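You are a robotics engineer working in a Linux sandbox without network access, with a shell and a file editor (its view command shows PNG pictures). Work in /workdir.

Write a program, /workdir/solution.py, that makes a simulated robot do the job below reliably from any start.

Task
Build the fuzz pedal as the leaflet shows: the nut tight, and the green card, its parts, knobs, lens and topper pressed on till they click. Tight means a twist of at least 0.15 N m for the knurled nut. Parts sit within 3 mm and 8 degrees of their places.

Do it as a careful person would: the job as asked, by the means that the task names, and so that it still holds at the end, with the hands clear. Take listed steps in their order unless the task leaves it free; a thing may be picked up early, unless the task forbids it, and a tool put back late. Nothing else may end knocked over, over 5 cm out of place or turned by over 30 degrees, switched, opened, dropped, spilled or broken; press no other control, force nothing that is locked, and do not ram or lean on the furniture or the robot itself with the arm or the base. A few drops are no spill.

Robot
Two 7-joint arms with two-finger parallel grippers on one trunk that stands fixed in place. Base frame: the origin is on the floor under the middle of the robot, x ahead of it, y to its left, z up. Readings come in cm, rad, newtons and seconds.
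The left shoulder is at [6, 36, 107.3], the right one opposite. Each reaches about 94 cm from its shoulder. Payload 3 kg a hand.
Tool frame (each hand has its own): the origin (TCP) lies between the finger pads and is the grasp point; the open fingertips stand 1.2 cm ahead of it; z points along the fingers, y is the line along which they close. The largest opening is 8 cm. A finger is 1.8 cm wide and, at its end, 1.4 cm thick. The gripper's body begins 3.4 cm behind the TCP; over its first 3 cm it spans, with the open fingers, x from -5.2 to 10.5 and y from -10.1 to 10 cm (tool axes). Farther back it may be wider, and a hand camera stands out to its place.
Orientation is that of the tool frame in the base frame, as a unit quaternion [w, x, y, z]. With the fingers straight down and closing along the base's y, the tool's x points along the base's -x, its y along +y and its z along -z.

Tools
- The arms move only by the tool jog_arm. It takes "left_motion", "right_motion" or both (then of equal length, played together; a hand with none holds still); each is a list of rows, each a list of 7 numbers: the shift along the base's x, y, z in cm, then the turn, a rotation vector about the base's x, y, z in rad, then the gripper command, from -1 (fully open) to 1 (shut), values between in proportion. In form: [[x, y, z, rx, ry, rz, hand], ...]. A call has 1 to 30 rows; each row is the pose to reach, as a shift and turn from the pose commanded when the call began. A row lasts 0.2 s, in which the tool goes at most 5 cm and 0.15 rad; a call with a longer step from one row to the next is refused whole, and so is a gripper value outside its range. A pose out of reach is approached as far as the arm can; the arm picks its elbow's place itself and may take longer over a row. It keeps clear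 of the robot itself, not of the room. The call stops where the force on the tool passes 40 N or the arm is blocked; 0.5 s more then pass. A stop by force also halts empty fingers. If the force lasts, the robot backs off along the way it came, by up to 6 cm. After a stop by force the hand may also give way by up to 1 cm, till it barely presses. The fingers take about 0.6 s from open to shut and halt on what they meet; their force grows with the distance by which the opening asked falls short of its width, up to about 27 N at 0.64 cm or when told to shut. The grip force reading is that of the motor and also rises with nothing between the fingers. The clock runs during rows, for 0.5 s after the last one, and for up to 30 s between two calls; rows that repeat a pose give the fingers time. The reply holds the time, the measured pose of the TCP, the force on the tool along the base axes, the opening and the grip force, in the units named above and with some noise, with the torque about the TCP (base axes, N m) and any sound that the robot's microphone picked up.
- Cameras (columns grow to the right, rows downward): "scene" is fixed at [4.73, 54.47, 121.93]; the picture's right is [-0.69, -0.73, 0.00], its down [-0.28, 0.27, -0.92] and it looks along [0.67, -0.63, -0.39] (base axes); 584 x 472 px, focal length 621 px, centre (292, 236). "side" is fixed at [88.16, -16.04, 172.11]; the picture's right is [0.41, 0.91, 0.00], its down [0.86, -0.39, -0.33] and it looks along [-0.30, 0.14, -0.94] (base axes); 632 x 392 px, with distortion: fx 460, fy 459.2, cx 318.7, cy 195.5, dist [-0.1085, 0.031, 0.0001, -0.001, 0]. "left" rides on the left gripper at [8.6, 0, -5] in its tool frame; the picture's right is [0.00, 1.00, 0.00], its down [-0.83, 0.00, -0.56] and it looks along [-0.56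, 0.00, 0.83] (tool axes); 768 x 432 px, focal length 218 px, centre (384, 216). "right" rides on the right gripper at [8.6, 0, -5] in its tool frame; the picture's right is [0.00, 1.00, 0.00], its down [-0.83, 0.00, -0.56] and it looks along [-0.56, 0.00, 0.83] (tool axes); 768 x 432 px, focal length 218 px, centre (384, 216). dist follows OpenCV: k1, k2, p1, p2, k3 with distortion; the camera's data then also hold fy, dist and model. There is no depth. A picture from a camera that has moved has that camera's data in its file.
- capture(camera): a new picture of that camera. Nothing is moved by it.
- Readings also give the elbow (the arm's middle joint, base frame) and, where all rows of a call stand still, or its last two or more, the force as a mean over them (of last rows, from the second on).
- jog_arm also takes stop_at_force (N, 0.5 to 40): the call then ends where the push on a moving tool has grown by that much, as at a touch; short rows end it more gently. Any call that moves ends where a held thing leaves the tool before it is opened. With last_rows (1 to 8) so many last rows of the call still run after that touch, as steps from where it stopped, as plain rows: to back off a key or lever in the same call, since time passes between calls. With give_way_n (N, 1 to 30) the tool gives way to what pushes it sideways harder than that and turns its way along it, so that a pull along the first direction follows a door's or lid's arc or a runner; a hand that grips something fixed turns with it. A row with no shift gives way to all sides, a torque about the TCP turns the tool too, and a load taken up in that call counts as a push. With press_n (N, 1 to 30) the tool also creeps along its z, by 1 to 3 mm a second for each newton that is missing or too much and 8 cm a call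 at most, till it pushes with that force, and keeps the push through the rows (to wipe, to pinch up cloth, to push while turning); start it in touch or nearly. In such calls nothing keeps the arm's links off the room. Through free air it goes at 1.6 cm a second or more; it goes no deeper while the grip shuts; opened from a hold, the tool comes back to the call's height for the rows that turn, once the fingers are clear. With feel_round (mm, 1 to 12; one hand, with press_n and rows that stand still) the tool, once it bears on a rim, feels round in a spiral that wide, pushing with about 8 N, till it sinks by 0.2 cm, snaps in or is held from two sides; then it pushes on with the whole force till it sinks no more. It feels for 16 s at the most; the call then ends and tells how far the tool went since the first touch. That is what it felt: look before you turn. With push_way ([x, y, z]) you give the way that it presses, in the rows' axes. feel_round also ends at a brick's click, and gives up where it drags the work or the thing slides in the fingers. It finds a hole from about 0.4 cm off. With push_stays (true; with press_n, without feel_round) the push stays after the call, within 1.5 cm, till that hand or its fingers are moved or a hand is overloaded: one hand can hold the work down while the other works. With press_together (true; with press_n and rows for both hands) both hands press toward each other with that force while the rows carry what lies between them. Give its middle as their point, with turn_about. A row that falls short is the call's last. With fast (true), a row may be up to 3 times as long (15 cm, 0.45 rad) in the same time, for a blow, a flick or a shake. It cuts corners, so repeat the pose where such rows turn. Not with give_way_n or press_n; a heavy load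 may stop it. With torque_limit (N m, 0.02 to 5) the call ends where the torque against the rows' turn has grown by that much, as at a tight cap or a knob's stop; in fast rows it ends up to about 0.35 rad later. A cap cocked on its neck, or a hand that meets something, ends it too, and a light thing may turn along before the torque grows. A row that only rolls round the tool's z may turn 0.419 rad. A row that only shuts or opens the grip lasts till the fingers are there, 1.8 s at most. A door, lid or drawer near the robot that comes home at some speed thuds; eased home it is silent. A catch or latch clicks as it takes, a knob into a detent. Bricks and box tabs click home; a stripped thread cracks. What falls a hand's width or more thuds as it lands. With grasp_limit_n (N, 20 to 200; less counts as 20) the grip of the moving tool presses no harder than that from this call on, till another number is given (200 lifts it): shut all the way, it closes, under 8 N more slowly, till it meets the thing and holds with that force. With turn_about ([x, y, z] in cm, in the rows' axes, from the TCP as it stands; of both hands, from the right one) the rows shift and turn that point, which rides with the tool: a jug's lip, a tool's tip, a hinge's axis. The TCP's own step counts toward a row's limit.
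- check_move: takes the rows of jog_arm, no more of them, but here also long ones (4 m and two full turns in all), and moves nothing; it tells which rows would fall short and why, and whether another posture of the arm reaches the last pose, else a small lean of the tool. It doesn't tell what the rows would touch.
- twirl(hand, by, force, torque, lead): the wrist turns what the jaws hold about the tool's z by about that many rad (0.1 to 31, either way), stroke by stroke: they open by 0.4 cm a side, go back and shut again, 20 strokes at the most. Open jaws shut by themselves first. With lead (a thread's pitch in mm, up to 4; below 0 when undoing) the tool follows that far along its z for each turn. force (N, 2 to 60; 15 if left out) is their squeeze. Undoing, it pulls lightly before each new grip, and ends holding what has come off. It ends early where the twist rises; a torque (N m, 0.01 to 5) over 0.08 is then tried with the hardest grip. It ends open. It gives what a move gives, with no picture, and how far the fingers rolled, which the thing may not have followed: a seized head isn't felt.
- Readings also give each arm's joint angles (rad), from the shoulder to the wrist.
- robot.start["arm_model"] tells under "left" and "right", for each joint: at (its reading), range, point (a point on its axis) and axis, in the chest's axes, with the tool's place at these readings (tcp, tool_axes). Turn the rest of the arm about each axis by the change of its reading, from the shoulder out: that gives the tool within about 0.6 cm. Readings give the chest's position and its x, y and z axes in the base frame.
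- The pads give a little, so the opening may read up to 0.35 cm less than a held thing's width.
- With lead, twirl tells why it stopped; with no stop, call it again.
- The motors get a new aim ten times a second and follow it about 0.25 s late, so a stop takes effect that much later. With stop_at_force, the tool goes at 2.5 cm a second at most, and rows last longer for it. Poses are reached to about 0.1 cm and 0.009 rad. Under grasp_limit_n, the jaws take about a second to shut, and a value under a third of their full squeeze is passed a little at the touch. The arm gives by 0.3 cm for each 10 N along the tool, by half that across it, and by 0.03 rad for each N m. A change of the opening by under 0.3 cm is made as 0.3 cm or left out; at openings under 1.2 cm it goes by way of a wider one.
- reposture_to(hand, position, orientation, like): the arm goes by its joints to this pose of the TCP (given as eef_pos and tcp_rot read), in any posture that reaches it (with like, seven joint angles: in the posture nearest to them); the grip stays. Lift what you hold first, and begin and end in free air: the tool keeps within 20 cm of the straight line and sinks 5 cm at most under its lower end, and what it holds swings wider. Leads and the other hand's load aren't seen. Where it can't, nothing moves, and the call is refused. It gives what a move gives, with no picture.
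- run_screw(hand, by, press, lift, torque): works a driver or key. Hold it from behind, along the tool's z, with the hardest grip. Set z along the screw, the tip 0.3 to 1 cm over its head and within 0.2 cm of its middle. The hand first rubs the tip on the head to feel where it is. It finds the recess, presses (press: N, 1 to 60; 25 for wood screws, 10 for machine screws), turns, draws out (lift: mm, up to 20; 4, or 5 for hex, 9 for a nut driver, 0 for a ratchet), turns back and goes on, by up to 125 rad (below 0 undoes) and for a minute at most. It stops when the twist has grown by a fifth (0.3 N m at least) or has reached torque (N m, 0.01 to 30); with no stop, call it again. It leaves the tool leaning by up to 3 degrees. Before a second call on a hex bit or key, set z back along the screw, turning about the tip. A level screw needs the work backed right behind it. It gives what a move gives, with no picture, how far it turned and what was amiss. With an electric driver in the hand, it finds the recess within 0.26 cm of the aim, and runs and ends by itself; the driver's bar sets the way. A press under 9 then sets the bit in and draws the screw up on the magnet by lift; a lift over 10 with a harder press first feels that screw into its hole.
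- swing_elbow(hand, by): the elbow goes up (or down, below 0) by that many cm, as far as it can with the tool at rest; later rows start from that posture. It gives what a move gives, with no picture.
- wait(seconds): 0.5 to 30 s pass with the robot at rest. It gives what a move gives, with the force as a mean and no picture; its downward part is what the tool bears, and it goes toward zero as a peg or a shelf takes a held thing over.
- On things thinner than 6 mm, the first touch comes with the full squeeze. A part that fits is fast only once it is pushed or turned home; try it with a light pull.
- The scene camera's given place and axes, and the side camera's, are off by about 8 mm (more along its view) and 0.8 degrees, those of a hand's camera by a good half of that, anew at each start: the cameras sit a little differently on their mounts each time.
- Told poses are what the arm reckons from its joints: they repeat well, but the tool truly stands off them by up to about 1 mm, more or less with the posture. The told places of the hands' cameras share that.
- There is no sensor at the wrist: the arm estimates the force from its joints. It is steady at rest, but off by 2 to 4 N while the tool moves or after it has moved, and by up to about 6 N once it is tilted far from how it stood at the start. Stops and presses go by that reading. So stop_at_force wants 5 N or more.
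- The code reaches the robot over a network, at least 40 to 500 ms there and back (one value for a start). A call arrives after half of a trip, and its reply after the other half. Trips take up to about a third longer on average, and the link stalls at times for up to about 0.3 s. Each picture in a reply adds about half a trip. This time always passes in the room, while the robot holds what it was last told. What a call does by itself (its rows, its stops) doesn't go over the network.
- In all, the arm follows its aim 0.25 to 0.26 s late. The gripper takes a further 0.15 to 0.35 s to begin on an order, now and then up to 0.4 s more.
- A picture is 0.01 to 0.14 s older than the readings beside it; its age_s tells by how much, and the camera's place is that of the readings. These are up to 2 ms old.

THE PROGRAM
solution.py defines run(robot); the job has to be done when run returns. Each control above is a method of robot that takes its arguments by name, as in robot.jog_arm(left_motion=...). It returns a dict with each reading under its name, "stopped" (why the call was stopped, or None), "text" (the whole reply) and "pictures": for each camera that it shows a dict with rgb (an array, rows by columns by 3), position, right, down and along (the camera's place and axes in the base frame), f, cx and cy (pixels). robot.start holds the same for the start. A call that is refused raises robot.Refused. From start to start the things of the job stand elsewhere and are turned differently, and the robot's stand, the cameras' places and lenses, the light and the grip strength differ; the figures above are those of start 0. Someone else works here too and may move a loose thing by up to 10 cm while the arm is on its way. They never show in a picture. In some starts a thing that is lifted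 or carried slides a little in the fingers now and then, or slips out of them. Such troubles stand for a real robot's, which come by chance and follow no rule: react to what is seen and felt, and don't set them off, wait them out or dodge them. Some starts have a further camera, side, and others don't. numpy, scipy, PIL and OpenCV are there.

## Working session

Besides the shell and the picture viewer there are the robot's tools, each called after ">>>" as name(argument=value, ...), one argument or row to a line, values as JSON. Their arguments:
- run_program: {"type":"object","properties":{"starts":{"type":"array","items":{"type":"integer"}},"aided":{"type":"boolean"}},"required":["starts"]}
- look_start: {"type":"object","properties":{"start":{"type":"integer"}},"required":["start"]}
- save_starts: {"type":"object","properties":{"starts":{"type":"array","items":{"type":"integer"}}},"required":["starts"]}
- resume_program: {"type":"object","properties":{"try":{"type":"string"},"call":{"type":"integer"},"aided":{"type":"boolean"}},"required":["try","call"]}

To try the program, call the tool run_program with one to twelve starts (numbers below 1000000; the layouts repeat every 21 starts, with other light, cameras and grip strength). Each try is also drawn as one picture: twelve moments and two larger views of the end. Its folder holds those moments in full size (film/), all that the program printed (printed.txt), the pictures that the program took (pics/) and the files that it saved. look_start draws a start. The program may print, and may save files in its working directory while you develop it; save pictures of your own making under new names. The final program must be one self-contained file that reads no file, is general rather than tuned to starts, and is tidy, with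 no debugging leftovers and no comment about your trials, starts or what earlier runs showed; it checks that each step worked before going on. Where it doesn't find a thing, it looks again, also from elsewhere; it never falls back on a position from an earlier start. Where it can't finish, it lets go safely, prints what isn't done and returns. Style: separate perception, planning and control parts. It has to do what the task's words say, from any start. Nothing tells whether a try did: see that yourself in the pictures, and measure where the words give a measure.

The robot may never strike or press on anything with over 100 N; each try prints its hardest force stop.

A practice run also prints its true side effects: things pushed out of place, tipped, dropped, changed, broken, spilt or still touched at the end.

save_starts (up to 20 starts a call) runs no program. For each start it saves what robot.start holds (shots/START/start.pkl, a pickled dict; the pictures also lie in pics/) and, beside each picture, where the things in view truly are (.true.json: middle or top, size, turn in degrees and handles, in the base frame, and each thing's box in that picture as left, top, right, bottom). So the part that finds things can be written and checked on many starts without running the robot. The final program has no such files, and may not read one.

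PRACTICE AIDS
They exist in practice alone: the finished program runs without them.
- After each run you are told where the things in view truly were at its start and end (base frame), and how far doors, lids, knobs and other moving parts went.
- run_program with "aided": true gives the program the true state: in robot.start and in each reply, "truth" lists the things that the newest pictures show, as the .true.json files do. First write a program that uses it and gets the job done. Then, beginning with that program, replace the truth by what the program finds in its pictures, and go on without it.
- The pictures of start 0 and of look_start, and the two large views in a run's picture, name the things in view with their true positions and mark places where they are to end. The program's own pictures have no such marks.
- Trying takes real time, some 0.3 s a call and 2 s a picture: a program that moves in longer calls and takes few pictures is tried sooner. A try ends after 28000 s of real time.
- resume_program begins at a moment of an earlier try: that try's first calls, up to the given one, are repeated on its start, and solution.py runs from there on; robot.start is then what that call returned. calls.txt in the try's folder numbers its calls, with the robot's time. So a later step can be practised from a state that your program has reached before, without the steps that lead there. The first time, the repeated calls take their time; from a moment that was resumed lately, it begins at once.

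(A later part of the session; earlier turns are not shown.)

```bash
cd /workdir && cat src/35_relief.py src/50_bench.py src/70_control.py
```

```text
class Relief:
    """A height map of a rectangle of the bench. Nothing is taken to be hollow below."""

    def __init__(self, centre, reach, cell):
        self.corner, self.cell = np.asarray(centre)[:2] - reach, cell
        rows, columns = np.round(2 * np.broadcast_to(reach, 2) / cell).astype(int) + 1
        self.heights = np.full((rows, columns), TABLE_Z, np.float32)

    def add(self, shape, pose):
        for corners in shape.corners:
            points = pose(corners)
            cells = (points[:, :2] - self.corner) / self.cell
            low = np.maximum(np.floor(cells.min(0)).astype(int), 0)
            high = np.maximum(np.ceil(cells.max(0)).astype(int) + 1, 0)
            patch = self.heights[low[0]:high[0], low[1]:high[1]]
            if patch.size:
                inside = np.zeros(patch.shape, np.uint8)
                cv2.fillConvexPoly(inside, cv2.convexHull(np.round((cells - low)[:, ::-1] * 16).astype(np.int32)), 1, shift=4)
                np.maximum(patch, inside * np.float32(points[:, 2].max()), out=patch)
        return self

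    def widened(self, margin):
        size = 2 * round(margin / self.cell) + 1
        return cv2.dilate(self.heights, cv2.getStructuringElement(cv2.MORPH_ELLIPSE, (size, size)))

    def cells(self, points):
        cells = ((points[..., :2] - self.corner) / self.cell + 0.5).astype(np.int32)
        rows, columns = self.heights.shape
        return np.clip(cells[..., 0], 0, rows - 1), np.clip(cells[..., 1], 0, columns - 1)

    def at(self, points, heights=None):
        return (self.heights if heights is None else heights)[self.cells(points)]

    def lifts(self, points, maps):
        """For each of some maps like this one, how far the points have to rise to lie above it."""
        cells = self.cells(points)
        return np.array([(heights[cells] - points[:, 2]).max() for heights in maps])
def top_view(views, image_of, points):
    """The weighted mean, over the views that see them, of some picture's values at points; and the weight."""
    total, weight = np.zeros((2, *points.shape[:-1]), np.float32)
    for view in views:
        uv = view.project(points)
        trust = pick_pixels(view.clear, uv) * (15 / np.linalg.norm(points - view.eye.pos, axis=-1)) ** 3
        total += trust * pick_pixels(image_of(view), uv)
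        weight += trust
    return total / (weight + 1e-3), weight


def ring_cue(views, points, kind):
    """How well the edges at each point, at the height of a standing tube's top, form that top's rings."""
    samples = kind.shape.samples
    samples = samples[(samples[:, 2] > kind.half - 0.01) & (samples[:, 12] == 0)][::2]
    total, weight = np.zeros((2, *points.shape[:-1]), np.float32)
    for view in views:
        trust = view.sees(points) * (15 / np.linalg.norm(points - view.eye.pos, axis=-1)) ** 3
        near = trust > 0.2
        for sample in samples:
            uv, n = view.edge_normals(points[near] + sample[:3] * [1, 1, 0], sample[3:6])
            total[near] += trust[near] * (pick_pixels(view.soft_edges, uv) * doubled(n)).sum(1)
        weight += trust * near * len(samples)
    return total / (weight + 0.1)


def peaks(values, floor, apart):
    """Rows and columns of the local maxima above a floor, the highest first."""
    size = 2 * apart + 1
    found = np.argwhere((values >= cv2.dilate(values, np.ones((size, size), np.uint8))) & (values > floor))
    kept = []
    for cell in found[np.argsort(-values[tuple(found.T)])]:
        if all(np.abs(cell - other).max() > apart for other in kept):
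            kept.append(cell)
    return kept


def find_mat(views):
    """The blue mat's pose and how well it matched, from views taken high above the bench."""
    step, best = 0.5, (-np.inf, None)
    ticks = np.arange(-60, 60, step)
    plane = np.stack(np.broadcast_arrays(ticks[:, None], ticks[None, :], 0.0), -1)
    for yaw in range(-20, 21, 4):
        points = Pose([60, 0, MAT_Z], spin(yaw))(plane)
        blue, weight = top_view(views, lambda view: view.tint("blue"), points)
        votes = (blue - 0.35) * (weight > 0.005)
        inner, outer = (cv2.boxFilter(votes, -1, tuple(int(n) | 1 for n in size[::-1] / step), normalize=False,
                                      borderType=cv2.BORDER_CONSTANT) for size in (MAT_SIZE, MAT_SIZE + 4))
        score = (inner - 2 * (outer - inner)) * step ** 2 / MAT_SIZE.prod()
        if score.max() > best[0]:
            best = score.max(), Pose(points[np.unravel_index(score.argmax(), score.shape)], spin(yaw))
    return fit(MAT, best[1], views, (1, 1, 0, 0, 0, 3), (8, 6, 4, 3))[0], best[0]


class Bench:
    """What is known to stand where."""

    def __init__(self, mat):
        self.mat = self.pedal = mat
        self.loose, self.fitted = [], []
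        self.phantoms = []  # faint sightings that the fingers found to be nothing

    def solids(self, but=None):
        """Shape and pose of everything known."""
        return ([(MAT, self.mat), (NEST, self.pedal)] + [(t.kind.shape, self.pedal @ t.pose) for t in self.fitted]
                + [(t.kind.shape, t.pose) for t in self.loose if t is not but])

    def large_solids(self, kind):
        """What a part of this kind may stand on or hide behind."""
        return ([(MAT, self.mat), (NEST, self.pedal)] + [(t.kind.shape, self.pedal @ t.pose) for t in self.fitted]
                + [(t.kind.shape, t.pose) for t in self.loose if t.kind.large and t.kind is not kind])

    def relief(self, solids, centre, reach, cell=0.05):
        relief = Relief(centre, reach, cell)
        for shape, pose in solids:
            relief.add(shape, pose)
        return relief

    def missing(self, kind):
        return kind.count - sum(thing.kind is kind for thing in self.loose + self.fitted)

    def nearest(self, kind):
        """Of the loose parts of a kind, the one nearest to the pedal; one that was seen clearly goes first."""
        return min((thing for thing in self.loose if thing.kind is kind), default=None,
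                   key=lambda thing: np.linalg.norm(thing.pose.pos - self.pedal.pos) - 40 * min(thing.score, SURE))

    def at_pedal(self, point):
        return np.all(np.abs(self.pedal.local(point)[:2]) < NEST_SIZE / 2 + 0.4)

    def locate_pedal(self, views, play=0.3):
        """Measures the pedal anew by whatever of it is built; with several views, also seeks it further off."""
        shape = Shape().joined(NEST, Pose())
        for thing in self.fitted:
            shape.joined(thing.kind.shape, thing.pose, edges=thing.kind.large)
        blockers = [(t.kind.shape, t.pose) for t in self.loose if np.linalg.norm(t.pose.pos - self.pedal.pos) < 15]

        def measured(start):
            return fit(shape, start, views, (play, play, 0.03, 0.1, 0.1, 5 * play), (5, 4, 3, 2, 2), blockers=blockers)

        pose, met = measured(self.pedal)
        if len(views) > 1:
            shifts = grid(2.5, 0.1)
            scores = sum(edge_scores(shape, pose, shifts, view, view.soft_edges) * view.scale(pose.pos) for view in views)
            other, other_met = measured(pose.shifted(shifts[scores.argmax()]))
            if other_met > max(met + 0.05, 0.5):
                pose, met = other, other_met
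        if met > 0.3:
            self.pedal = Pose([*pose.pos[:2], MAT_Z], spin(pose.yaw))
            self.mat = Pose(self.pedal.pos, self.mat.rot)

    def nearest_views(self, point, views):
        views = [view for view in views if view.sees(np.array([[*point[:2], MAT_Z + 0.5]]))[0]]
        return sorted(views, key=lambda view: np.linalg.norm(view.eye.pos - point))[:4]

    def match(self, kind, near, views, radius=0.7, turns=None):
        """Looks for a part round a point."""
        views = self.nearest_views(near, views)
        if not views:
            return Thing(kind, Pose(near), -1.0)
        solids = self.large_solids(kind)
        offset, flat, leaning = self.mat.local(near)[:2], turns or resting_turns(kind), []
        if turns is None and np.all(np.abs(offset) < MAT_SIZE / 2 + kind.radius + radius / 2):
            for axis in np.flatnonzero(np.abs(offset) > MAT_SIZE / 2 - 0.3 - radius):
                leaning += leaning_turns(kind, flat, self.mat.rot[:, axis] * np.sign(offset[axis]))
        return match_part(kind, flat, leaning, near, radius, views, self.relief(solids, near, kind.radius + radius + 1), solids)

    def match_large(self, kind, near, yaw, views, radius):
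        """Looks for the card or the cover round a point: level, and where that fits badly, at any attitude."""
        found = [self.match(kind, near, views, radius, [spin(yaw + half + more) for half in (0, 180) for more in range(-12, 13, 3)])]
        if found[0].score < CLEAR:
            found += match_tumbled(kind, near, self.nearest_views(near, views), self.large_solids(kind))
        return max(found, key=lambda thing: thing.score)

    def recognise(self, thing, views, seat):
        """The part as the views show it near its last known pose, or on its seat; what does not show is kept."""
        kind, solids = thing.kind, self.large_solids(thing.kind)
        starts = [(thing.pose, (0.15, 0.15, 0.02, 0, 0, 5))]
        if np.linalg.norm(self.pedal.local(thing.pose.pos)[:2] - seat.place) < 0.8:
            rot = levelled(kind, thing.pose.rot)
            starts = [(Pose(self.pedal(seat.pose(height).pos), rot), (0.1, 0.1, 0.1, 2, 2, 5))
                      for height in (seat.rest, seat.entry, seat.home or seat.rest)]
        if kind.large and thing.pose.tilt > 2:
            starts.append((thing.pose, (0.3, 0.3, 0.3, 3, 3, 3)))
        poses = [fit(kind.shape, pose, views, play, blockers=solids)[0] for pose, play in starts]
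        found = [Thing(kind, pose, score_pose(kind, pose, views, solids) + 0.03 + 0.15 * thing.sank) for pose in poses]
        if kind.large:
            found.append(self.match_large(kind, thing.pose.pos, thing.pose.yaw, views, 0.8))
        else:
            found.append(self.match(kind, thing.pose.pos, views, 0.8))
        best = max(found, key=lambda seen: seen.score)
        pose = Pose(best.pose.pos, kind.twin(best.pose.rot, thing.pose.rot))
        return Thing(kind, READERS[kind.name](pose, views) if kind.name in READERS else pose, best.score)

    def search_area(self):
        """Points over the part of the bench where the kit may lie, each a little above what it would lie on."""
        step = 0.2
        plane = self.mat(np.stack(np.broadcast_arrays(np.arange(-13.0, 22.0, step)[:, None],
                                                      np.arange(-44, 48, step)[None, :], 0.0), -1))
        plane[..., 2] = self.relief(self.large_solids(None), self.mat.pos, np.array([30, 55]), step).at(plane)
        return plane

    def find_large(self, kind, views):
        """The card or the cover, found as the largest patch of its colour."""
        points = self.search_area()
        points[..., 2] = MAT_Z + max(1.0, kind.size[2])
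        patch = top_view(views, lambda view: view.tint(kind.tint), points)[0] > 0.6
        patch &= self.mat.local(points)[..., 0] < CLUTTER_X
        patch = cv2.morphologyEx(patch.astype(np.uint8), cv2.MORPH_CLOSE, np.ones((5, 5), np.uint8))
        count, labels, stats, _ = cv2.connectedComponentsWithStats(patch)
        found = [Thing(kind, self.mat, -1.0)]
        for index in np.argsort(-stats[1:, cv2.CC_STAT_AREA])[:2] + 1:
            if stats[index, cv2.CC_STAT_AREA] > 300:
                middle, sides, angle = cv2.minAreaRect(points[labels == index][:, :2].astype(np.float32))
                found.append(self.match_large(kind, np.array([*middle, MAT_Z]), angle + 90 * (sides[1] > sides[0]), views, 1.4))
        return max(found, key=lambda thing: thing.score)

    def sightings(self, kinds, views):
        """Every likely part of these kinds in the views, the likeliest first."""
        points = self.search_area() + 0.7 * Z
        speckle, weight = top_view(views, lambda view: view.speckle, points)
        x, y, _ = np.moveaxis(self.mat.local(points), -1, 0)
        free = (weight > 0.1) & ((x < CLUTTER_X) | (y < LEAFLET_Y[0]) | (y > ROLL_Y[1]))
        for pose, size in [(t.pose, t.kind.size) for t in self.loose]:
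            free &= (np.abs(pose.local(points)) > size / 2 + 0.2)[..., :2 if pose.tilt < 45 else 3].any(-1)
        found = []
        for kind in kinds:
            tint = top_view(views, lambda view: view.tint("navy" if "navy" in kind.probes else kind.tint), points)[0]
            spread = 1.5 * min(kind.size[:2].prod() ** 0.5, 2.6)
            cues = [0.3 * (blur(tint, spread) - blur(tint, 2.2 * spread)), blur(speckle * ramp(tint, 0.1, 0.5), spread)]
            if kind.round and kind.either_way_up:
                cues.append(0.3 * ring_cue(views, points + (kind.size[2] - 0.7) * Z, kind))
            places = []
            for cue in cues:
                for cell in peaks(cue * free, 0.02, 4)[:2 * kind.count + 6]:
                    if all(np.linalg.norm(points[tuple(cell)] - other) > 0.45 for other in places):
                        places.append(points[tuple(cell)])
            found += [self.match(kind, place, views, 0.8 if kind.radius < 2 else 1.4) for place in places]
        for thing in found:  # the edges of the pedal, and of the things behind the mat, can look like anything
            thing.score -= 0.12 * (self.at_pedal(thing.pose.pos) or self.mat.local(thing.pose.pos)[0] > CLUTTER_X)
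        return sorted(found, key=lambda thing: -thing.score)

    def take_stock(self, views, kinds, least=0.15, rejected=()):
        """Adds the parts of these kinds that the views show and that are not yet accounted for."""
        kinds = [kind for kind in kinds if self.missing(kind) > 0]
        for kind in kinds:
            if kind.large:
                thing = self.find_large(kind, views)
                if thing.score > least:
                    self.loose.append(thing)
        small = [kind for kind in kinds if not kind.large]
        for thing in self.sightings(small, views) if small else ():
            taken = [t.pose.pos for t in [*self.loose, *self.phantoms, *rejected]] + [self.pedal(t.pose.pos) for t in self.fitted]
            if thing.score > least and self.missing(thing.kind) > 0 and all(
                    np.linalg.norm(thing.pose.pos - other) > 0.85 for other in taken):
                self.loose.append(thing)
# ---------------------------------------------------------------------------
# Control
# ---------------------------------------------------------------------------

EASY_POSTURE = [0.3, -0.2, 0.0, 2.2, 0.0, 1.1, 0.3]


class Mishap(Exception):
    """A move did not go as planned; the step can be tried again."""


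class Unfinished(Exception):
    """The job cannot go on."""


class Hand:
    """One arm, steered by aims. It keeps track of the pose last commanded, since all rows count from that."""

    def __init__(self, robot, side):
        self.robot, self.side, self.camera = robot, side, Camera()
        self.opening, self.heard, self.loaded = 8.0, "", False
        self.read(robot.start)
        self.stay(0.0)

    def read(self, reply):
        w, x, y, z = reply[f"{self.side}_tcp_rot"]
        self.measured = Pose(reply[f"{self.side}_eef_pos"], Rotation.from_quat([x, y, z, w]).as_matrix())
        self.width, self.joints = reply[f"{self.side}_width"], reply[f"{self.side}_joint angles"]
        self.heard += str(reply.get("heard") or "")
        self.loaded &= self.opening == 0 and self.width > 0.2 and "left the tool" not in str(reply.get("stopped"))
        return reply

    @property
    def cramped(self):
        """Whether the elbow has drifted far sideways or the wrist has flipped over."""
        return abs(self.joints[2]) > 0.8 or abs(self.joints[4]) > 1.9

    def rise(self, by, pace):
        self.follow(steps_along([self.aim, raised(self.aim, by)], pace, 5))

    def stay(self, about_yaw):
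        """Takes the hand to be commanded to where it stands."""
        self.commanded, rot = self.measured, self.measured.rot
        yaw = about_yaw + wrap(heading(rot[:, 1]) - 90 - about_yaw)
        self.aim = np.array([*self.measured.pos, yaw, np.degrees(np.arcsin(rot[2, 0]))])

    def rows(self, aims):
        rows, last = [], np.zeros(3)
        for aim in aims:
            short = Rotation.from_matrix(tool_axes(*aim[3:]) @ self.commanded.rot.T).as_rotvec()
            long = short * (1 - 2 * np.pi / max(np.linalg.norm(short), 1e-9))
            last = long if short.any() and np.linalg.norm(long - last) < np.linalg.norm(short - last) else short
            rows.append([*(aim[:3] - self.commanded.pos).tolist(), *last.tolist(), 1 - float(self.opening) / 4])
        return {f"{self.side}_motion": rows}

    def reaches(self, way):
        return "fall short" not in self.robot.check_move(**self.rows(steps_along([self.aim, *way], 100, 45)[:30]))["text"]

    def follow(self, aims, rows=22, **options):
        """Runs through some aims, a row each. Returns why the arm was stopped, if it was."""
        for first in range(0, len(aims), rows):
            part = aims[first:first + rows]
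            reply = self.read(self.robot.jog_arm(**self.rows(part), **options))
            stopped = reply["stopped"]
            if "out of reach" in reply["text"] and np.linalg.norm(self.measured.pos - part[-1][:3]) > 0.25:
                stopped = stopped or "the arm fell short"
            if stopped:
                nearest = min(part, key=lambda aim: degrees_apart(tool_axes(*aim[3:]), self.measured.rot))
                self.stay(nearest[3])
                return stopped
            self.aim, self.commanded = np.array(part[-1]), tool_pose(part[-1])
        return None

    def travel(self, way, pace=4.2):
        """Goes through free air, coming to rest at each corner of the way."""
        aims = [aim for a, b in zip([self.aim, *way], way) for aim in steps_along([a, b], pace, 7.5) + [b]]
        if stopped := self.follow(aims + aims[-1:]):
            raise Mishap(stopped)
        if np.linalg.norm(self.measured.pos - self.commanded.pos) > 0.12:
            self.commanded = Pose(self.measured.pos, self.commanded.rot)
        if degrees_apart(self.measured.rot, self.commanded.rot) > 0.8:
            self.commanded = Pose(self.commanded.pos, self.measured.rot)

    def creep(self, aim, pace, force):
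        """Goes straight to an aim in short rows, unless a push grows to a force first. Returns whether one did."""
        sent, rot = self.commanded, tool_axes(*aim[3:])
        pace = max(pace, np.linalg.norm(aim[:3] - self.aim[:3]) / 28)
        stopped = self.follow(steps_along([self.aim, aim], pace, 5.0) + [aim], 30, stop_at_force=force)
        if stopped and "as was asked" in stopped and degrees_apart(sent.rot, rot) < 0.1:
            self.aim = np.array([*aim[:2], self.measured.pos[2], *aim[3:]])
            self.commanded = tool_pose(self.aim)
        return bool(stopped)

    def hold_still(self, rows, **options):
        motion = [[0.0] * 6 + [1 - float(self.opening) / 4]] * rows
        return self.read(self.robot.jog_arm(**{f"{self.side}_motion": motion}, **options))

    def open_to(self, opening):
        self.opening = opening
        self.hold_still(3)

    def feel_round(self, reach):
        """Presses a held part down lightly, feeling round for its way in."""
        self.hold_still(6, press_n=8, feel_round=reach, push_way=[0, 0, -1])
        self.stay(self.aim[3])

    def twirl(self, degrees, torque):
        """Turns a nut down its thread by one stroke. Returns whether the twist has risen to the torque."""
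        reply = self.read(self.robot.twirl(hand=self.side, by=float(np.radians(degrees)), force=25, torque=torque, lead=1.0))
        self.stay(self.aim[3] - degrees / 2)
        return "rose to the torque" in str(reply["stopped"])

    def unwind(self, aim):
        """Goes by the joints to a level aim at no yaw, with the elbow straight above the arm's line."""
        with suppress(self.robot.Refused):
            self.read(self.robot.reposture_to(hand=self.side, position=aim[:3].tolist(), orientation=[0, 0, 1, 0],
                                              like=EASY_POSTURE))
            self.stay(0.0)

    def look(self):
        return View(self.robot.capture(camera=self.side)["pictures"][self.side], self.camera, self.measured, self.width)
```

```bash
cd /workdir && cat src/80_job.py
```

```text
# ---------------------------------------------------------------------------
# The job
# ---------------------------------------------------------------------------

OVERVIEW = {"left": np.array([50.0, 18, 104, 0, 0]), "right": np.array([50.0, -22, 104, 0, 0])}
PARKING = {"left": np.array([42.0, 52, 102, 0, 0]), "right": np.array([42.0, -52, 102, 0, 0])}
SURVEY_ROWS = {"left": (38, 26, 14), "right": (-3, -16, -29)}
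HOVER = 3.5
NUT_TORQUE, NUT_STROKE = 0.25, 110  # the stroke keeps the fingers off the lamp


class Job:
    """Works through the seats with one arm over the bench at a time."""

    def __init__(self, robot):
        self.hands = {side: Hand(robot, side) for side in SHOULDERS}
        self.hand, self.bench, self.under_way = self.hands["left"], None, None

    # Getting about

    def withdraw(self, hand, goal):
        if np.abs(hand.aim - goal).max() > 1:
            hand.travel(Room(self.bench).route(hand.aim, goal, hand.opening) if self.bench and hand.aim[2] < 100 else [goal])

    def straighten(self, hand):
        """Brings an arm back into an easy posture, high above the bench."""
        if hand.aim[2] < 92:
            hand.rise(92 - hand.aim[2], 3.0)
        with suppress(Mishap):
            self.withdraw(hand, OVERVIEW[hand.side])
        if hand.aim[2] > 87:
            hand.unwind(OVERVIEW[hand.side])

    def park(self, hand):
        if hand.cramped:
            self.straighten(hand)
        self.withdraw(hand, PARKING[hand.side])

    def use(self, side):
        """Makes an arm the working one, with the other out of its way."""
        if self.hand.side != side:
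            self.park(self.hand)
            self.hand = self.hands[side]
        if self.hand.cramped:
            self.straighten(self.hand)
        return self.hand

    def go(self, room, options, opening):
        """Takes a hand to the first of some aims, each given with its arm, that it can reach."""
        for side, aim in options[:15]:
            hand = self.use(side)
            way = room.route(hand.aim, aim, max(opening, hand.opening))
            if hand.reaches(way):
                if opening != hand.opening and hand.aim[2] < way[0][2] - 0.5:
                    hand.travel(way[:1])
                hand.opening = opening
                hand.travel(way)
                return aim
        raise Mishap("no arm reaches there")

    # Looking

    def sweep(self, side, yaw=0, pitch=20, height=17):
        """Pictures of one arm's half of the bench."""
        views, room = [], Room(self.bench)
        for x, opening, rows in ((-8, 8.0, SURVEY_ROWS[side]), (3, 3.0, SURVEY_ROWS[side][::-1])):
            for y in rows:
                eye, options = self.bench.mat([x, y, height]), []
                for back in range(0, 20, 2):
                    aim = np.array([*(eye - tool_axes(yaw, pitch) @ CAMERA_MOUNT.pos - back * X), yaw, pitch])
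                    aim[2] = max(aim[2], room.safe + FINGERTIP + 1)
                    if strain(side, aim) < 0.9 and room.floors(aim, opening)[0] < aim[2] - 0.5:
                        options.append((side, aim))
                if options:
                    self.go(room, options, opening)
                    views.append(self.hand.look())
        return views

    def survey(self):
        """Finds the mat, learns how the hand cameras sit, and takes stock of the kit."""
        views = {}
        for side, hand in self.hands.items():
            hand.travel([OVERVIEW[side]])
        for side, hand in self.hands.items():
            views[side] = [hand.look()]
            balance_colours(hand.camera, views[side])
        mat, score = find_mat(views["left"] + views["right"])
        if score < 0.1:
            raise Unfinished("the mat is not in sight")
        self.park(self.hands["right"])
        self.bench = bench = Bench(mat)
        close = {side: self.sweep(side) for side in SHOULDERS}
        for side, hand in self.hands.items():
            calibrate_mount(hand.camera, views[side] + close[side])
            balance_colours(hand.camera, views[side] + close[side])
        both = [view.renewed() for view in close["left"] + close["right"]]
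        bench.mat = bench.pedal = fit(MAT, mat, both, (1, 1, 0, 0, 0, 2), (12, 8, 5, 3, 2))[0]
        bench.locate_pedal(both)
        bench.take_stock(both, [KINDS["card"], KINDS["cover"]])
        for side, hand in self.hands.items():
            refine_mount(hand.camera, [view.renewed() for view in views[side] + close[side]], bench.solids())
        both = [view.renewed() for view in both]
        bench.locate_pedal(both)
        bench.take_stock(both, KINDS.values())

    def look_at(self, thing, height=10.5):
        """Adds a picture of a part, or of where it was, from a new side."""
        self.go(*plan_looks(self.bench, thing, thing.views, self.hand, height), 8.0)
        thing.views.append(self.hand.look())

    def inspect(self, thing, seat):
        """Looks at a part from close by, from more sides till two sightings agree. Returns whether it is there."""
        at_pedal, seen = self.bench.at_pedal(thing.pose.pos), thing
        thing.views = []
        for count in (1, 2, 3):
            self.look_at(thing)
            if at_pedal and count == 1:
                continue
            before, seen = seen, self.bench.recognise(thing, thing.views, seat)
            if seen.score > SURE and before.score > LIKELY and seen.agrees_with(before) or count > 1 and seen.score < 0:
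                break
        if seen.score > thing.least:
            thing.pose = seen.pose
        thing.score = seen.score
        if at_pedal:
            self.bench.locate_pedal(thing.views, 0.15)
        return seen.score > thing.least

    def searches(self, lost):
        """Sets of views in which to seek a part: round where it was lost, then of the whole bench from more sides."""
        sides = sorted(SHOULDERS, key=lambda side: side != self.hand.side)
        if lost:
            yield lost.views
            self.look_at(lost, 17)
            yield lost.views
        for yaw, pitch, height in ((0, 20, 17), (50, 15, 13), (-50, 15, 13)):
            for side in sides:
                yield self.sweep(side, yaw, pitch, height)

    def find(self, seat, thing):
        """A loose part for a seat, freshly seen: the given one if it is still there."""
        kind, bench, rejected = seat.kind, self.bench, []

        def confirmed(candidate):
            if self.inspect(candidate, seat):
                return True
            bench.loose.remove(candidate)
            rejected.append(Thing(kind, candidate.pose, candidate.score))
            return False

        thing = thing if thing in bench.loose else bench.nearest(kind)
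        if thing and confirmed(thing):
            return thing
        for stage, views in enumerate(self.searches(thing)):
            for _ in range(3):
                bench.take_stock(views, [kind], 0.15 if thing and stage < 2 else 0.0, rejected)
                other = bench.nearest(kind)
                if not other or thing and stage == 0 and bench.missing(kind):
                    break
                if confirmed(other):
                    return other
        for other in sorted(rejected, key=lambda other: -other.score):  # the fingers will tell whether it is there
            if other.score > FAINT and not bench.at_pedal(other.pose.pos):
                other.least = FAINT
                bench.loose.append(other)
                if confirmed(other):
                    return other
        raise Unfinished(f"no {kind.name} is to be found")

    # Handling

    def approach(self, thing, seat):
        """Plans a move, brings the hand over the part and corrects the move by a last look."""
        for first in (True, False, False, False):
            planner = Planner(self.bench, thing, seat, self.hand.side)
            untried = (move for move in planner.moves() if not any(move.resembles(old) for old in thing.failures))
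            move = next((move for move in islice(untried, 40) if self.can_make(move, planner.room)), None)
            if not move:
                thing.failures.clear()
                raise Mishap(f"the {thing.kind.name} cannot be taken where it lies")
            self.go(Room(self.bench), [(move.side, raised(move.pick, HOVER + thing.kind.half))], move.grip.opening)
            view = self.hand.look()
            if not still_there(thing, view):
                if not first:  # it was seen again just now, so it is this picture that misleads
                    return move, planner
                if not self.inspect(thing, seat):
                    raise Mishap(f"the {thing.kind.name} is no longer there")
                continue
            thing.views = thing.views[-2:] + [view]
            seen = self.bench.recognise(thing, thing.views, seat)
            change, thing.pose = seen.pose @ thing.pose.inverse(), seen.pose
            corrected = np.array([*change(move.pick[:3])[:2], move.pick[2], move.pick[3] + change.yaw, move.pick[4]])
            if np.linalg.norm(change(move.pick[:3]) - move.pick[:3]) < 0.2 and degrees_apart(change.rot, np.eye(3)) < 10:
                move.pick = corrected
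                return move, planner
        raise Mishap(f"the pictures of the {thing.kind.name} disagree")

    def can_make(self, move, room):
        hand, over = self.use(move.side), raised(move.pick, HOVER)
        carrying = room.route(over, raised(move.put, HOVER), move.grip.width)
        return hand.reaches([*room.route(hand.aim, over, 8)[1:], move.pick, *carrying, move.put])

    def advance(self, thing, seat):
        """Makes one move with a part: on to its seat, or to where and how it is easier to take."""
        move, planner = self.approach(thing, seat)
        hand, grip, kind = self.hand, move.grip, thing.kind
        thing.failures.append(move)
        hand.travel([raised(move.pick, hand.aim[2] - move.pick[2])])
        if hand.creep(move.pick, 0.25, 8) and hand.aim[2] > move.pick[2] + 0.15:
            raise Mishap(f"the fingers met something beside the {kind.name}")
        hand.open_to(0.0)
        hand.loaded = True
        if not (grip.width - 0.35 if move.seat else min(kind.size) / 2) < hand.width < grip.width + 0.3:
            if hand.width < 0.2 and thing.score < SURE:
                self.bench.loose.remove(thing)
                self.bench.phantoms.append(Thing(kind, thing.pose))
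            hand.open_to(grip.opening)
            raise Mishap(f"the fingers missed the {kind.name}")
        hand.heard, self.under_way = "", move
        thing.sank, thing.clicked, thing.least = False, False, LIKELY
        self.carry(grip, planner.room, raised(move.put, 1.5 + (seat.entry - seat.release if move.seat else 0)))
        if move.seat:
            self.insert(move, planner)
        else:
            self.set_down(grip, move.put)
            thing.pose = move.outcome
        thing.failures.remove(move)

    def carry(self, grip, room, aim):
        hand, thing = self.hand, grip.thing
        try:
            hand.travel(room.route(hand.aim, aim, grip.width, grip.held(np.vstack([thing.kind.skin, *thing.kind.shape.corners]))), 3.0)
            if not hand.loaded:
                raise Mishap(f"the {thing.kind.name} slipped out")
        finally:
            thing.pose = hand.measured @ grip.held

    def set_down(self, grip, aim):
        self.hand.creep(aim, 0.15, 9)
        self.let_go(grip, grip.release + 0.4)

    def let_go(self, grip, opening):
        hand = self.hand
        grip.thing.pose = hand.measured @ grip.held
        hand.open_to(min(max(opening, hand.width + 0.5), 8))
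        hand.travel([raised(hand.aim, 1.0 + 2 * grip.thing.kind.half)], 1.0)

    def insert(self, move, planner):
        """Lowers the held part on to its seat, feeling for the way in where it does not sink at once."""
        hand, grip, seat, thing = self.hand, move.grip, move.seat, move.grip.thing
        self.bench.locate_pedal([hand.look()], 0.1)
        target = self.bench.pedal @ seat.pose(seat.release)
        put = grip.putting(target.pos, move.put[3] + target.yaw - planner.pedal.yaw, move.put[4])
        hand.travel([raised(put, seat.entry - seat.release + 0.4)], 0.6)
        hand.creep(raised(put, -0.5), 0.12, 7)
        before, slack = np.inf, seat.slack
        while hand.loaded and slack < (proud := hand.measured.pos[2] - put[2]) < before - 0.1:
            hand.feel_round(seat.feel)
            before, slack = proud, max(slack, 0.25)
        if not hand.loaded or hand.measured.pos[2] - put[2] > slack:
            raise Mishap(f"the {thing.kind.name} did not sink on to its seat")
        self.let_go(grip, grip.release)
        thing.sank, thing.clicked = True, "snap" in hand.heard

    def fingertips_over(self, thing, seat):
        """Brings the fingertips over a seated part. Returns the aim at which they would touch it once it is home."""
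        options = [(side, raised(aim, 0.7)) for side, aim in plan_presses(self.bench, thing, seat, self.hand)]
        return raised(self.go(Room(self.bench), options, thing.kind.press[1]), -0.7)

    def push(self, home, force):
        """Pushes down with a force and draws back. Returns how far the part stands proud."""
        self.hand.creep(raised(home, -0.2 - 0.04 * force), 0.07, force)
        proud = self.hand.measured.pos[2] - home[2]
        self.hand.travel([raised(home, 0.7)], 0.5)
        return proud

    def press(self, thing, seat):
        """Pushes a seated part home with the fingertips. Returns whether it clicked."""
        home = self.fingertips_over(thing, seat)
        self.hand.heard = ""
        for force in (20, 27) if thing.kind.blank else (20, 27, 33):
            proud = self.push(home, force)
            if "snap" in self.hand.heard:
                return True
            if force > 20 and proud < 0.12:
                break
        if thing.kind.blank:  # it does not catch, so it is upside down
            thing.pose = Pose(thing.pose.pos, thing.pose.rot @ spin(180, X))
        return False

    def tighten(self, thing, seat):
        """Runs the nut down its thread until the twist has risen twice, and feels whether it is down."""
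        middle, sweep = self.bench.pedal([*seat.place, seat.home + 0.15 + FINGERTIP]), np.array([0, 0, 0, NUT_STROKE, 0])
        options = [(cost + strain(side, aim - sweep) + 0.5 * (side != self.hand.side), side, raised(aim, 1.6))
                   for side in SHOULDERS for yaw in (NUT_STROKE / 2, NUT_STROKE / 2 + 180)
                   for aim, cost in windings(side, np.array([*middle, self.bench.pedal.yaw + yaw, 0]))]
        options = [option[1:] for option in sorted(options, key=lambda option: option[0]) if option[0] < np.inf]
        start = raised(self.go(Room(self.bench), options, thing.kind.size[0] + 1.0), -1.6)
        if self.hand.creep(start, 0.2, 9):
            raise Mishap("the fingers met something beside the nut")
        rises = 0
        for _ in range(27):
            rises += self.hand.twirl(NUT_STROKE, NUT_TORQUE)
            self.hand.travel([start], 1.0)
            if rises == 2:
                break
        return self.push(self.fingertips_over(thing, seat), 7) < 0.18 and rises == 2

    def install(self, seat):
        """Brings a part to its seat and makes it fast, looking at it before and after each move."""
        bench, thing, doubted, threaded = self.bench, None, False, False
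        for _ in range(24):
            try:
                if not threaded:  # lifting a nut that has been turned would lift the pedal
                    thing = self.find(seat, thing)
                    if doubted or not seat.holds(bench.pedal.inverse() @ thing.pose):
                        doubted = False
                        self.advance(thing, seat)
                        continue
                threaded = seat.kind.name == "nut"
                if self.tighten(thing, seat) if threaded else seat.home is None or thing.clicked or self.press(thing, seat):
                    bench.loose.remove(thing)
                    bench.phantoms.clear()
                    bench.fitted.append(Thing(seat.kind, seat.pose(seat.home or seat.rest)))
                    return
                doubted = True
            except Mishap as mishap:
                print(f"Trying again: {mishap}.")
                self.recover()
        raise Unfinished(f"the {seat.kind.name} would not go on")

    def recover(self):
        """Puts whatever the hand holds back where it was taken, and lifts the hand clear."""
        hand, move = self.hand, self.under_way
        if hand.loaded:
            try:
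                self.carry(move.grip, Room(self.bench, move.grip.thing), raised(move.pick, 1.5))
                self.set_down(move.grip, move.pick)
            except Mishap:
                if hand.loaded:
                    self.set_down(move.grip, raised(hand.aim, TABLE_Z - hand.aim[2]))
        hand.rise(4.0, 1.0)
        self.straighten(hand)


def run(robot):
    job, done = Job(robot), 0
    try:
        job.survey()
        for seat in SEATS:
            job.install(seat)
            done += 1
        print("The pedal is built.")
    except (Unfinished, Mishap, robot.Refused) as problem:
        print(f"Stopped: {problem}. Not done: {', '.join(seat.kind.name for seat in SEATS[done:])}.")
        job.recover()
    with suppress(Mishap):
        job.park(job.hand)
```

```bash
cd /workdir && cat src/40_view.py; cat dev/src.py; cat dev/sum.py; cat dev/ed.py
```

```text
# ---------------------------------------------------------------------------
# Perception: pictures, and models fitted to them
# ---------------------------------------------------------------------------

def blur(image, sigma):
    return cv2.GaussianBlur(image, (0, 0), sigma)


def pick_pixels(image, uv):
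    """The image at pixel positions of any shape; zero outside. Bytes count from nought to one."""
    count, width = uv.size // 2, 1024
    places = np.zeros((count // width + 1, width, 2), np.float32)
    places.reshape(-1, 2)[:count] = uv.reshape(-1, 2)
    values = cv2.remap(image, places, None, cv2.INTER_LINEAR)
    values = values.reshape(-1, *image.shape[2:])[:count].reshape(uv.shape[:-1] + image.shape[2:])
    return values / np.float32(255) if image.dtype == np.uint8 else values


def ramp(x, low, high):
    return np.clip((x - low) / (high - low), 0, 1)


def doubled(normals):
    """Directions as double angles, which makes opposite ones equal."""
    return np.stack([normals[..., 0] ** 2 - normals[..., 1] ** 2, 2 * normals[..., 0] * normals[..., 1]], -1)


def tint_map(image, name):
    """How much each pixel of a colour-balanced image looks like a named colour, in light or in shade."""
    r, g, b = cv2.split(image)
    top = np.maximum(np.maximum(r, g), b)
    scale = top + 0.06
    return {"red": lambda: ramp((r - g - 1.2 * np.abs(g - b)) / scale, 0.2, 0.4),
            "orange": lambda: ramp(np.minimum(r - g, 1.8 * (g - b)) / scale, 0.2, 0.3),
            "yellow": lambda: ramp((g - b - 0.8 * np.abs(r - g)) / scale, 0.14, 0.28),
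            "green": lambda: ramp((g - np.maximum(r, b)) / scale, 0.08, 0.22),
            "blue": lambda: ramp(np.minimum(b - g, 1.5 * (g - r)) / scale, 0.05, 0.14),
            "navy": lambda: ramp((g - r) / scale, 0.17, 0.23) * ramp((b - g) / scale, 0.1, 0.18),
            "black": lambda: ramp(top, 0.5, 0.36) * ramp(np.abs(b - r) / scale, 0.32, 0.2),
            "light": lambda: ramp(top, 0.22, 0.42) * ramp(np.ptp(image, axis=2) / scale, 0.36, 0.2)}[name]()


class Camera:
    """What has been learned about a hand camera: where it sits on the hand, and its colour balance."""

    def __init__(self):
        self.mount = CAMERA_MOUNT
        self.gain = np.full(3, 1 / 190, np.float32)


class View:
    """A picture from a hand camera, with the hand's pose and opening."""

    def __init__(self, picture, camera, hand, opening):
        self.picture, self.camera, self.hand, self.opening = picture, camera, hand, opening
        self.raw, self.focal, self.centre = picture["rgb"], picture["f"], np.array([picture["cx"], picture["cy"]]) - 0.5
        self.eye, self.tints = hand @ camera.mount, {}

    def renewed(self, hand=None):
        """The same picture under the camera's present calibration, optionally with the hand put elsewhere."""
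        return View(self.picture, self.camera, hand or self.hand, self.opening)

    def project(self, points):
        q = self.eye.local(points)
        return q[..., :2] / np.maximum(q[..., 2:], 0.05) * self.focal + self.centre

    def on_level(self, uv, z):
        """Where the rays through some pixels meet a level plane."""
        rays = lifted((uv - self.centre) / self.focal, 1.0) @ self.eye.rot.T
        return self.eye.pos + rays * (z - self.eye.pos[2]) / np.minimum(rays[:, 2:], -0.1)

    def scale(self, point):
        """Pixels per cm at a point."""
        return self.focal / max(self.eye.local(point)[2], 1.0)

    @cached_property
    def image(self):
        return blur(self.raw.astype(np.float32) * self.camera.gain, 0.7)

    @cached_property
    def clear(self):
        """Full where the hand itself does not fill the picture."""
        mask = np.zeros(self.raw.shape[:2], np.uint8)
        mask[3:-3, 3:-3] = 255
        rings = [cut_corners(cut) for cut in FINGER_CUTS]
        for first, second in zip(rings, rings[1:]):
            for corners in both_fingers(np.vstack([first, second]), self.opening):
                cv2.fillConvexPoly(mask, cv2.convexHull(self.project(self.hand(corners)).round().astype(np.int32)), 0)
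        mask[int(self.project(self.hand(BODY_EDGE))[:, 1].min()) - 2:] = 0
        return cv2.erode(mask, np.ones((3, 3), np.uint8))

    def sees(self, points):
        return pick_pixels(self.clear, self.project(points)) > 0.99

    @cached_property
    def edges(self):
        """Per pixel, the edge's direction as a double angle; its length is near one on the crest of a clear edge."""
        level = np.sqrt(self.image + 0.02)
        gx, gy = cv2.Sobel(level, -1, 1, 0, scale=0.125), cv2.Sobel(level, -1, 0, 1, scale=0.125)
        xx, yy, xy = (gx * gx).sum(2), (gy * gy).sum(2), (gx * gy).sum(2)
        norm = 1.6 * blur(xx + yy, 1.8) + 0.018 ** 2
        return np.dstack([(xx - yy) / norm, 2 * xy / norm])

    @cached_property
    def soft_edges(self):
        return 1.3 * blur(self.edges, 1.0)

    @cached_property
    def speckle(self):
        """High where edges of several directions lie close together, as round a small thing; zero along a line."""
        edges = self.edges * (self.clear[..., None] > 0)
        return blur(np.linalg.norm(edges, axis=2), 5.0) - np.linalg.norm(blur(edges, 5.0), axis=2)

    def tint(self, name):
        if name not in self.tints:
            self.tints[name] = (255 * tint_map(self.image, name)).round().astype(np.uint8)
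        return self.tints[name]

    def edge_normals(self, points, tangents):
        uv = self.project(points)
        along = unit(self.project(points + 0.01 * tangents) - uv + 1e-9)
        return uv, along[..., ::-1] * [1, -1]

    def nearest_edges(self, uv, normals, reach):
        """For each pixel position, the offset along its normal to the clearest edge near by, and a trust in it."""
        steps = np.arange(-reach - 1, reach + 1.01, 0.5)
        profile = pick_pixels(self.image, uv[:, None] + normals[:, None] * steps[:, None])
        slope = np.linalg.norm(profile[:, 2:] - profile[:, :-2], axis=2)
        left, middle, right = slope[:, :-2], slope[:, 1:-1], slope[:, 2:]
        noise = 0.025 + 0.045 * np.sqrt(profile.mean((1, 2)))[:, None]
        trust = (middle >= np.maximum(left, right)) * middle ** 2 / (middle ** 2 + noise ** 2)
        best = (trust * middle ** 0.3 * np.exp(-0.5 * (steps[2:-2] / (0.8 * reach)) ** 2)).argmax(1)
        at = np.arange(len(uv)), best
        bend = np.minimum(left[at] - 2 * middle[at] + right[at], -1e-6)
        return steps[2:-2][best] + np.clip(0.25 * (left[at] - right[at]) / bend, -0.5, 0.5), trust[at]


def visible_samples(shape, pose, view, blockers=(), masked=True):
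    """Points and tangents of the edges that a view should show."""
    eye = pose.local(view.eye.pos)
    samples = shape.facing(eye)
    keep = np.ones(len(samples), bool)
    if len(shape.planes) > 1:
        keep &= ~shape.hides(eye, samples[:, :3])
    points = pose(samples[:, :3])
    for other, where in blockers:
        keep &= ~other.hides(where.local(view.eye.pos), where.local(points), -0.05)
    if masked:
        keep &= view.sees(points)
    return points[keep], samples[keep, 3:6] @ pose.rot.T


def measure_edges(shape, pose, view, reach, blockers=(), masked=True):
    """For each visible sample: its point, how its picture moves with it, the offset to the edge found, and a trust."""
    points, tangents = visible_samples(shape, pose, view, blockers, masked)
    uv, normals = view.edge_normals(points, tangents)
    q = view.eye.local(points)
    pull = np.column_stack([normals, -(normals * q[:, :2]).sum(1) / q[:, 2]]) * view.focal / q[:, 2:]
    return (points, pull @ view.eye.rot.T, *view.nearest_edges(uv, normals, reach))


def robust_step(rows, offsets, trusts, reach, play, moved):
    """The change that best explains the offsets, outliers aside, and the share of the edges that it meets."""
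    rows, offsets, trusts = np.vstack(rows), np.concatenate(offsets), np.concatenate(trusts)
    step, width = np.zeros(len(play)), 0.3 * reach
    for _ in range(5):
        weights = 0.3 * trusts / (1 + ((offsets - rows @ step) / width) ** 2) ** 1.5 / width ** 2
        step = np.linalg.solve(rows.T @ (rows * weights[:, None]) + np.diag(play ** -2),
                               rows.T @ (weights * offsets) - moved / play ** 2)
    return step, float(np.sum(trusts * np.exp(-0.5 * ((offsets - rows @ step) / 0.8) ** 2)) / (len(trusts) + 1))


def fit(shape, pose, views, play, reaches=(4, 3, 2, 2), axes=np.eye(3), blockers=(), masked=True):
    """Draws a model onto the edges in some views. Returns its pose and the share of its edges that were met.

    play holds how far the pose may be off: three shifts (cm) along the axes and three turns (degrees) about them.
    shape may be a function of the view.
    """
    play = np.concatenate([play[:3], np.radians(play[3:])]) + 1e-6
    moved, met = np.zeros(6), 0.0
    for reach in reaches:
        points, pulls, offsets, trusts = zip(*(
            measure_edges(shape(view) if callable(shape) else shape, pose, view, reach, blockers, masked) for view in views))
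        rows = [np.hstack([pull @ axes, np.cross(p - pose.pos, pull) @ axes]) for p, pull in zip(points, pulls)]
        step, met = robust_step(rows, offsets, trusts, reach, play, moved)
        moved += step
        pose = Pose(pose.pos + axes @ step[:3], turn(axes @ step[3:]) @ pose.rot)
    return pose, met


def edge_scores(shape, pose, shifts, view, field, masked=True):
    """How well a field of edges follows the model when it is moved by each of the shifts."""
    points, tangents = visible_samples(shape, pose, view, masked=masked)
    directions = doubled(view.edge_normals(points, tangents)[1])
    return (pick_pixels(field, view.project(points + shifts[:, None])) * directions).sum((1, 2)) / (len(points) + 1)


def grid(radius, step, axes=(X, Y)):
    ticks = np.arange(-round(radius / step), round(radius / step) + 1) * step
    shifts = np.array(list(product(ticks, repeat=len(axes)))) @ np.array(axes)
    return shifts[np.linalg.norm(shifts, axis=1) <= radius + step / 2]


def calibrate_mount(camera, views):
    """Finds where the camera truly sits, from the fingers in its pictures. Returns the share of their edges met."""
    camera.mount = CAMERA_MOUNT
    views = [view.renewed(Pose()) for view in views]

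    def fingers(view):
        return hand_edges(round(view.opening, 2))

    shifts = grid(1.1, 0.12, (X, Y, Z))
    score = sum(edge_scores(fingers(v), Pose(), shifts, v, blur(v.edges, 2.0), masked=False)
                for v in views[::max(1, len(views) // 4)])
    starts = []
    for shift in shifts[np.argsort(-score)[:150]]:
        if len(starts) < 4 and all(np.linalg.norm(shift - other) > 0.25 for other in starts):
            starts.append(shift)
    pose, met = max((fit(fingers, Pose(shift), views, (1, 1, 1, 0.6, 0.6, 0.6), (6, 5, 4, 3, 2, 2), masked=False)
                     for shift in starts), key=lambda result: result[1])
    camera.mount = pose.inverse() @ CAMERA_MOUNT
    return met


def refine_mount(camera, views, solids):
    """Refines the camera's place on the hand by the fingers and by things that stand level at known heights."""
    play = np.array([0.5, 0.5, 0.5, 0.02, 0.02, 0.02] + [0.5, 0.5, 0.05] * len(solids))
    shapes, poses = map(list, zip(*solids))
    moved = np.zeros(len(play))
    for reach in (5, 4, 3, 2, 2):
        rows, offsets, trusts = [], [], []
        for view in views:
            view.eye = view.hand @ camera.mount
            for i, (shape, pose) in enumerate([*zip(shapes, poses), (hand_edges(round(view.opening, 2)), view.hand)]):
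                on_bench = i < len(solids)
                others = [solid for j, solid in enumerate(zip(shapes, poses)) if j != i and on_bench]
                points, pull, offset, trust = measure_edges(shape, pose, view, reach, others, masked=on_bench)
                row = np.zeros((len(points), len(play)))
                row[:, :6] = -np.hstack([pull @ view.hand.rot, np.cross(points - view.eye.pos, pull) @ view.hand.rot])
                if on_bench:
                    row[:, 6 + 3 * i:9 + 3 * i] = np.column_stack([pull[:, :2], np.cross(points - pose.pos, pull)[:, 2]])
                rows.append(row)
                offsets.append(offset)
                trusts.append(trust)
        step, _ = robust_step(rows, offsets, trusts, reach, play, moved)
        moved += step
        camera.mount = Pose(camera.mount.pos + step[:3], turn(step[3:6]) @ camera.mount.rot)
        poses = [Pose(pose.pos + [dx, dy, 0], turn(angle * Z) @ pose.rot)
                 for pose, (dx, dy, angle) in zip(poses, step[6:].reshape(-1, 3))]


def balance_colours(camera, views):
    """Scales the camera's colours so that the well-lit grey bench reads one in each of them."""
    pixels = np.vstack([view.raw[view.clear > 0][::23] for view in views]).astype(np.float32)
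    pixels = pixels[(np.ptp(pixels, axis=1) < 0.25 * pixels.max(1)) & (pixels.max(1) < 252)]
    camera.gain = 1 / np.median(pixels[pixels.sum(1) > np.percentile(pixels.sum(1), 45)], axis=0)
import glob,pickle,sys,time
for _f in sorted(glob.glob('/workdir/src/*.py')): exec(compile(open(_f).read(),_f,'exec'))
np.set_printoptions(suppress=True,precision=3,linewidth=170)
RUNS=sorted(glob.glob('/workdir/runs/01[78]*/log.pkl'))
def draw(view,items,centre,half=60,k=4,gamma=0.8):
    u,v=view.project(np.array(centre,float)); u,v=int(u)-half,int(v)-half
    a=cv2.copyMakeBorder(view.raw,400,400,400,400,cv2.BORDER_CONSTANT); u=int(np.clip(u,-400,768+400-2*half)); v=int(np.clip(v,-400,432+400-2*half))
    a=a[v+400:v+400+2*half,u+400:u+400+2*half,::-1]
    a=cv2.resize((255*(a/255.)**gamma).astype(np.uint8),None,fx=k,fy=k,interpolation=cv2.INTER_CUBIC)
    for shape,pose,*col in items:
        p,_=visible_samples(shape,pose,view)
        for q in (view.project(p)-[u,v]+.5)*k-.5: cv2.circle(a,tuple((q*16).astype(int).tolist()),18,col[0] if col else (255,0,255),-1,cv2.LINE_AA,4)
    return a[::-1,::-1].copy()
def sheet(ims,cols,out='/workdir/tmp/a.png'):
    ims=list(ims)
    while len(ims)%cols: ims.append(ims[0]*0)
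    cv2.imwrite(out,np.vstack([np.hstack(ims[i:i+cols]) for i in range(0,len(ims),cols)]))
def label(a,t,y=14): cv2.putText(a,t,(3,y),0,0.45,(0,0,0),3); cv2.putText(a,t,(3,y),0,0.45,(0,255,255),1); return a
def told(p):
    u,_,vt=np.linalg.svd(np.column_stack([p['right'],p['down'],p['along']])); return Pose(p['position'],u@vt)
def load(f):
    MT=pickle.load(open('/workdir/tmp/mounts.pkl','rb'))
    log,T,m=pickle.load(open(f,'rb')); C={}
    for s in ('left','right'): C[s]=Camera(); C[s].mount=Pose(*MT[f,s])
    V=[View(p,C[p['side']],told(p)@CAMERA_MOUNT.inverse(),p['width']) for p in log]
    for v,p in zip(V,log): v.tag,v.side,v.at=p['tag'],p['side'],p['at']
    for s in C: balance_colours(C[s],[v for v in V if v.side==s and v.tag in('over','survey')])
    return V,T,m
def ortho(view,c,z,hx,hy,ppc=40,gamma=0.7,ticks=True):
    xs=c[0]+hx-(np.arange(int(2*hx*ppc))+.5)/ppc; ys=c[1]+hy-(np.arange(int(2*hy*ppc))+.5)/ppc
    P=np.stack(np.broadcast_arrays(xs[:,None],ys[None,:],np.float64(z)),-1)
    a=cv2.remap(view.raw,*view.project(P).astype(np.float32).transpose(2,0,1),cv2.INTER_CUBIC)[...,::-1]
    a=np.ascontiguousarray((255*(a/255.)**gamma).astype(np.uint8))
    if ticks:
        for i in range(-int(hx),int(hx)+1):
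            for j in range(-int(hy),int(hy)+1):
                cv2.circle(a,(int((hy-j)*ppc),int((hx-i)*ppc)),2 if i==j==0 else 1,(255,0,255),-1)
    return a
def pic(path,camera=None,opening=8,hand=None,mount=None):
    import json
    p=json.load(open(path[:-4]+'.json')); p['rgb']=cv2.imread(path)[...,::-1].copy()
    return View(p,camera or Camera(),Pose(*hand) if hand else told(p)@(mount or CAMERA_MOUNT).inverse(),opening)
def run_views(run):
    """call number -> View, of a traced run"""
    run='/workdir/runs/'+run
    vs=pickle.load(open(run+'/views.pkl','rb')); d=pickle.load(open(run+'/state_0.pkl','rb')); C={}; M={}
    for s,(m,g,*_) in d['hands'].items(): C[s]=Camera(); C[s].mount=Pose(*m); C[s].gain=g
    if len(vs[0])==3:
        st=pickle.load(open('/workdir/shots/%s/start.pkl'%run.split('start')[1],'rb'))
        for s in C:
            w,x,y,z=st[s+'_tcp_rot']; M[s]=Pose((Pose(st[s+'_eef_pos'],Rotation.from_quat([x,y,z,w]).as_matrix()).inverse()@told(st['pictures'][s])).pos,CAMERA_MOUNT.rot)
    fs=sorted([f for f in glob.glob(run+'/pics/*.png') if f.endswith(('left.png','right.png')) and not f.split('/')[-1].startswith('000')],key=lambda f:int(f.split('/')[-1].split('_')[0]))
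    class L(dict):
        def __missing__(s,n):
            i=[v[0] for v in vs].index(n); v=vs[i]; s[n]=pic(fs[i],C[v[1]],v[2],v[3] if len(v)>3 else None,M.get(v[1])); s[n].n=n; s[n].side=v[1]; s[n].truth=v[4] if len(v)>4 else None; return s[n]
    V=L(); V.list=[v[0] for v in vs]; V.files=fs; V.run=run; return V
def run_bench(run,k):
    d=pickle.load(open(f'/workdir/runs/{run}/state_{k}.pkl','rb')); b=Bench(Pose(*d['mat'])); b.pedal=Pose(*d['pedal']); b.n=d['n']
    b.loose,b.fitted=([Thing(KINDS[n],Pose(*p),s) for n,p,s in d[k]] for k in('loose','fitted')); return b
def bench_at(run,n):
    bs=[run_bench(run,int(f.split('_')[-1][:-4])) for f in glob.glob(f'/workdir/runs/{run}/state_*.pkl')]
    return max((b for b in bs if b.n<=n),key=lambda b:b.n)
import sys,glob,re,collections
for d in sorted(glob.glob(f'/workdir/runs/{sys.argv[1]}_start*'),key=lambda d:int(d.split('start')[-1])):
    try: L=open(d+'/trace.txt').read().split('\n')
    except OSError: print(d,'no trace'); continue
    out=[];cur='survey';ev=[];mv=''
    def flush():
        if ev or len(mv)>3: out.append(f"{cur}[{mv}]:"+'; '.join(f'{k}' + (f' x{n}' if n>1 else '') for k,n in collections.Counter(ev).items()))
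    for l in L:
        m=re.match(r'\[(\d+)\] (.*)',l)
        if not m: continue
        n,t=m.groups()
        if t.startswith('====='): flush(); cur=''.join(t.split()[1:3])+'@'+n; ev=[];mv=''
        elif t.startswith('mat '):
            x=t.split('missing')[1]
            if x.strip()!='[] low []': ev.append('missing'+re.sub(r' yaw\S+ t\S+','',x))
        elif t.startswith(' FIT'): mv+='F'
        elif t.startswith(' MAT'): mv+='m'
        elif t.startswith('Trying'): ev.append(t[14:60].replace('the ',''))
        elif t.startswith(' NOT'): ev.append('NOT')
        elif t.startswith(' sweep') and cur!='survey': ev.append('sweep')
        elif 'feel' in t[:16]: ev.append('feel')
        elif t.strip().startswith('short'): ev.append('short')
        elif t.strip().startswith('load') and 'TRUE' in t:
            e=eval(t.split('TRUE d')[1].split(' y')[0]); big='card' in cur
            if max(abs(x) for x in e[:2 if big else 3])>0.25: ev.append(f'SLIDE{e}@{n}')
        elif t.startswith(('Stopped','Traceback')): ev.append('**'+t[:60])
        elif t.startswith('END'): end=t+' n'+n
    flush(); print(d.split('_')[-1],'OK' if any('is built' in l for l in L) else 'FAIL',end[4:],'|',' | '.join(out))
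def sub(f,a,b):
    f=f if '/' in f else __import__('glob').glob(f'/workdir/src/{f}*')[0]
    s=open(f).read(); assert s.count(a)==1,(f,a[:80],s.count(a)); open(f,'w').write(s.replace(a,b))
def between(f,a,b,new):
    f=f if '/' in f else __import__('glob').glob(f'/workdir/src/{f}*')[0]
    s=open(f).read(); i=s.index(a); j=s.index(b,i) if b else len(s); open(f,'w').write(s[:i]+new+s[j:])
```

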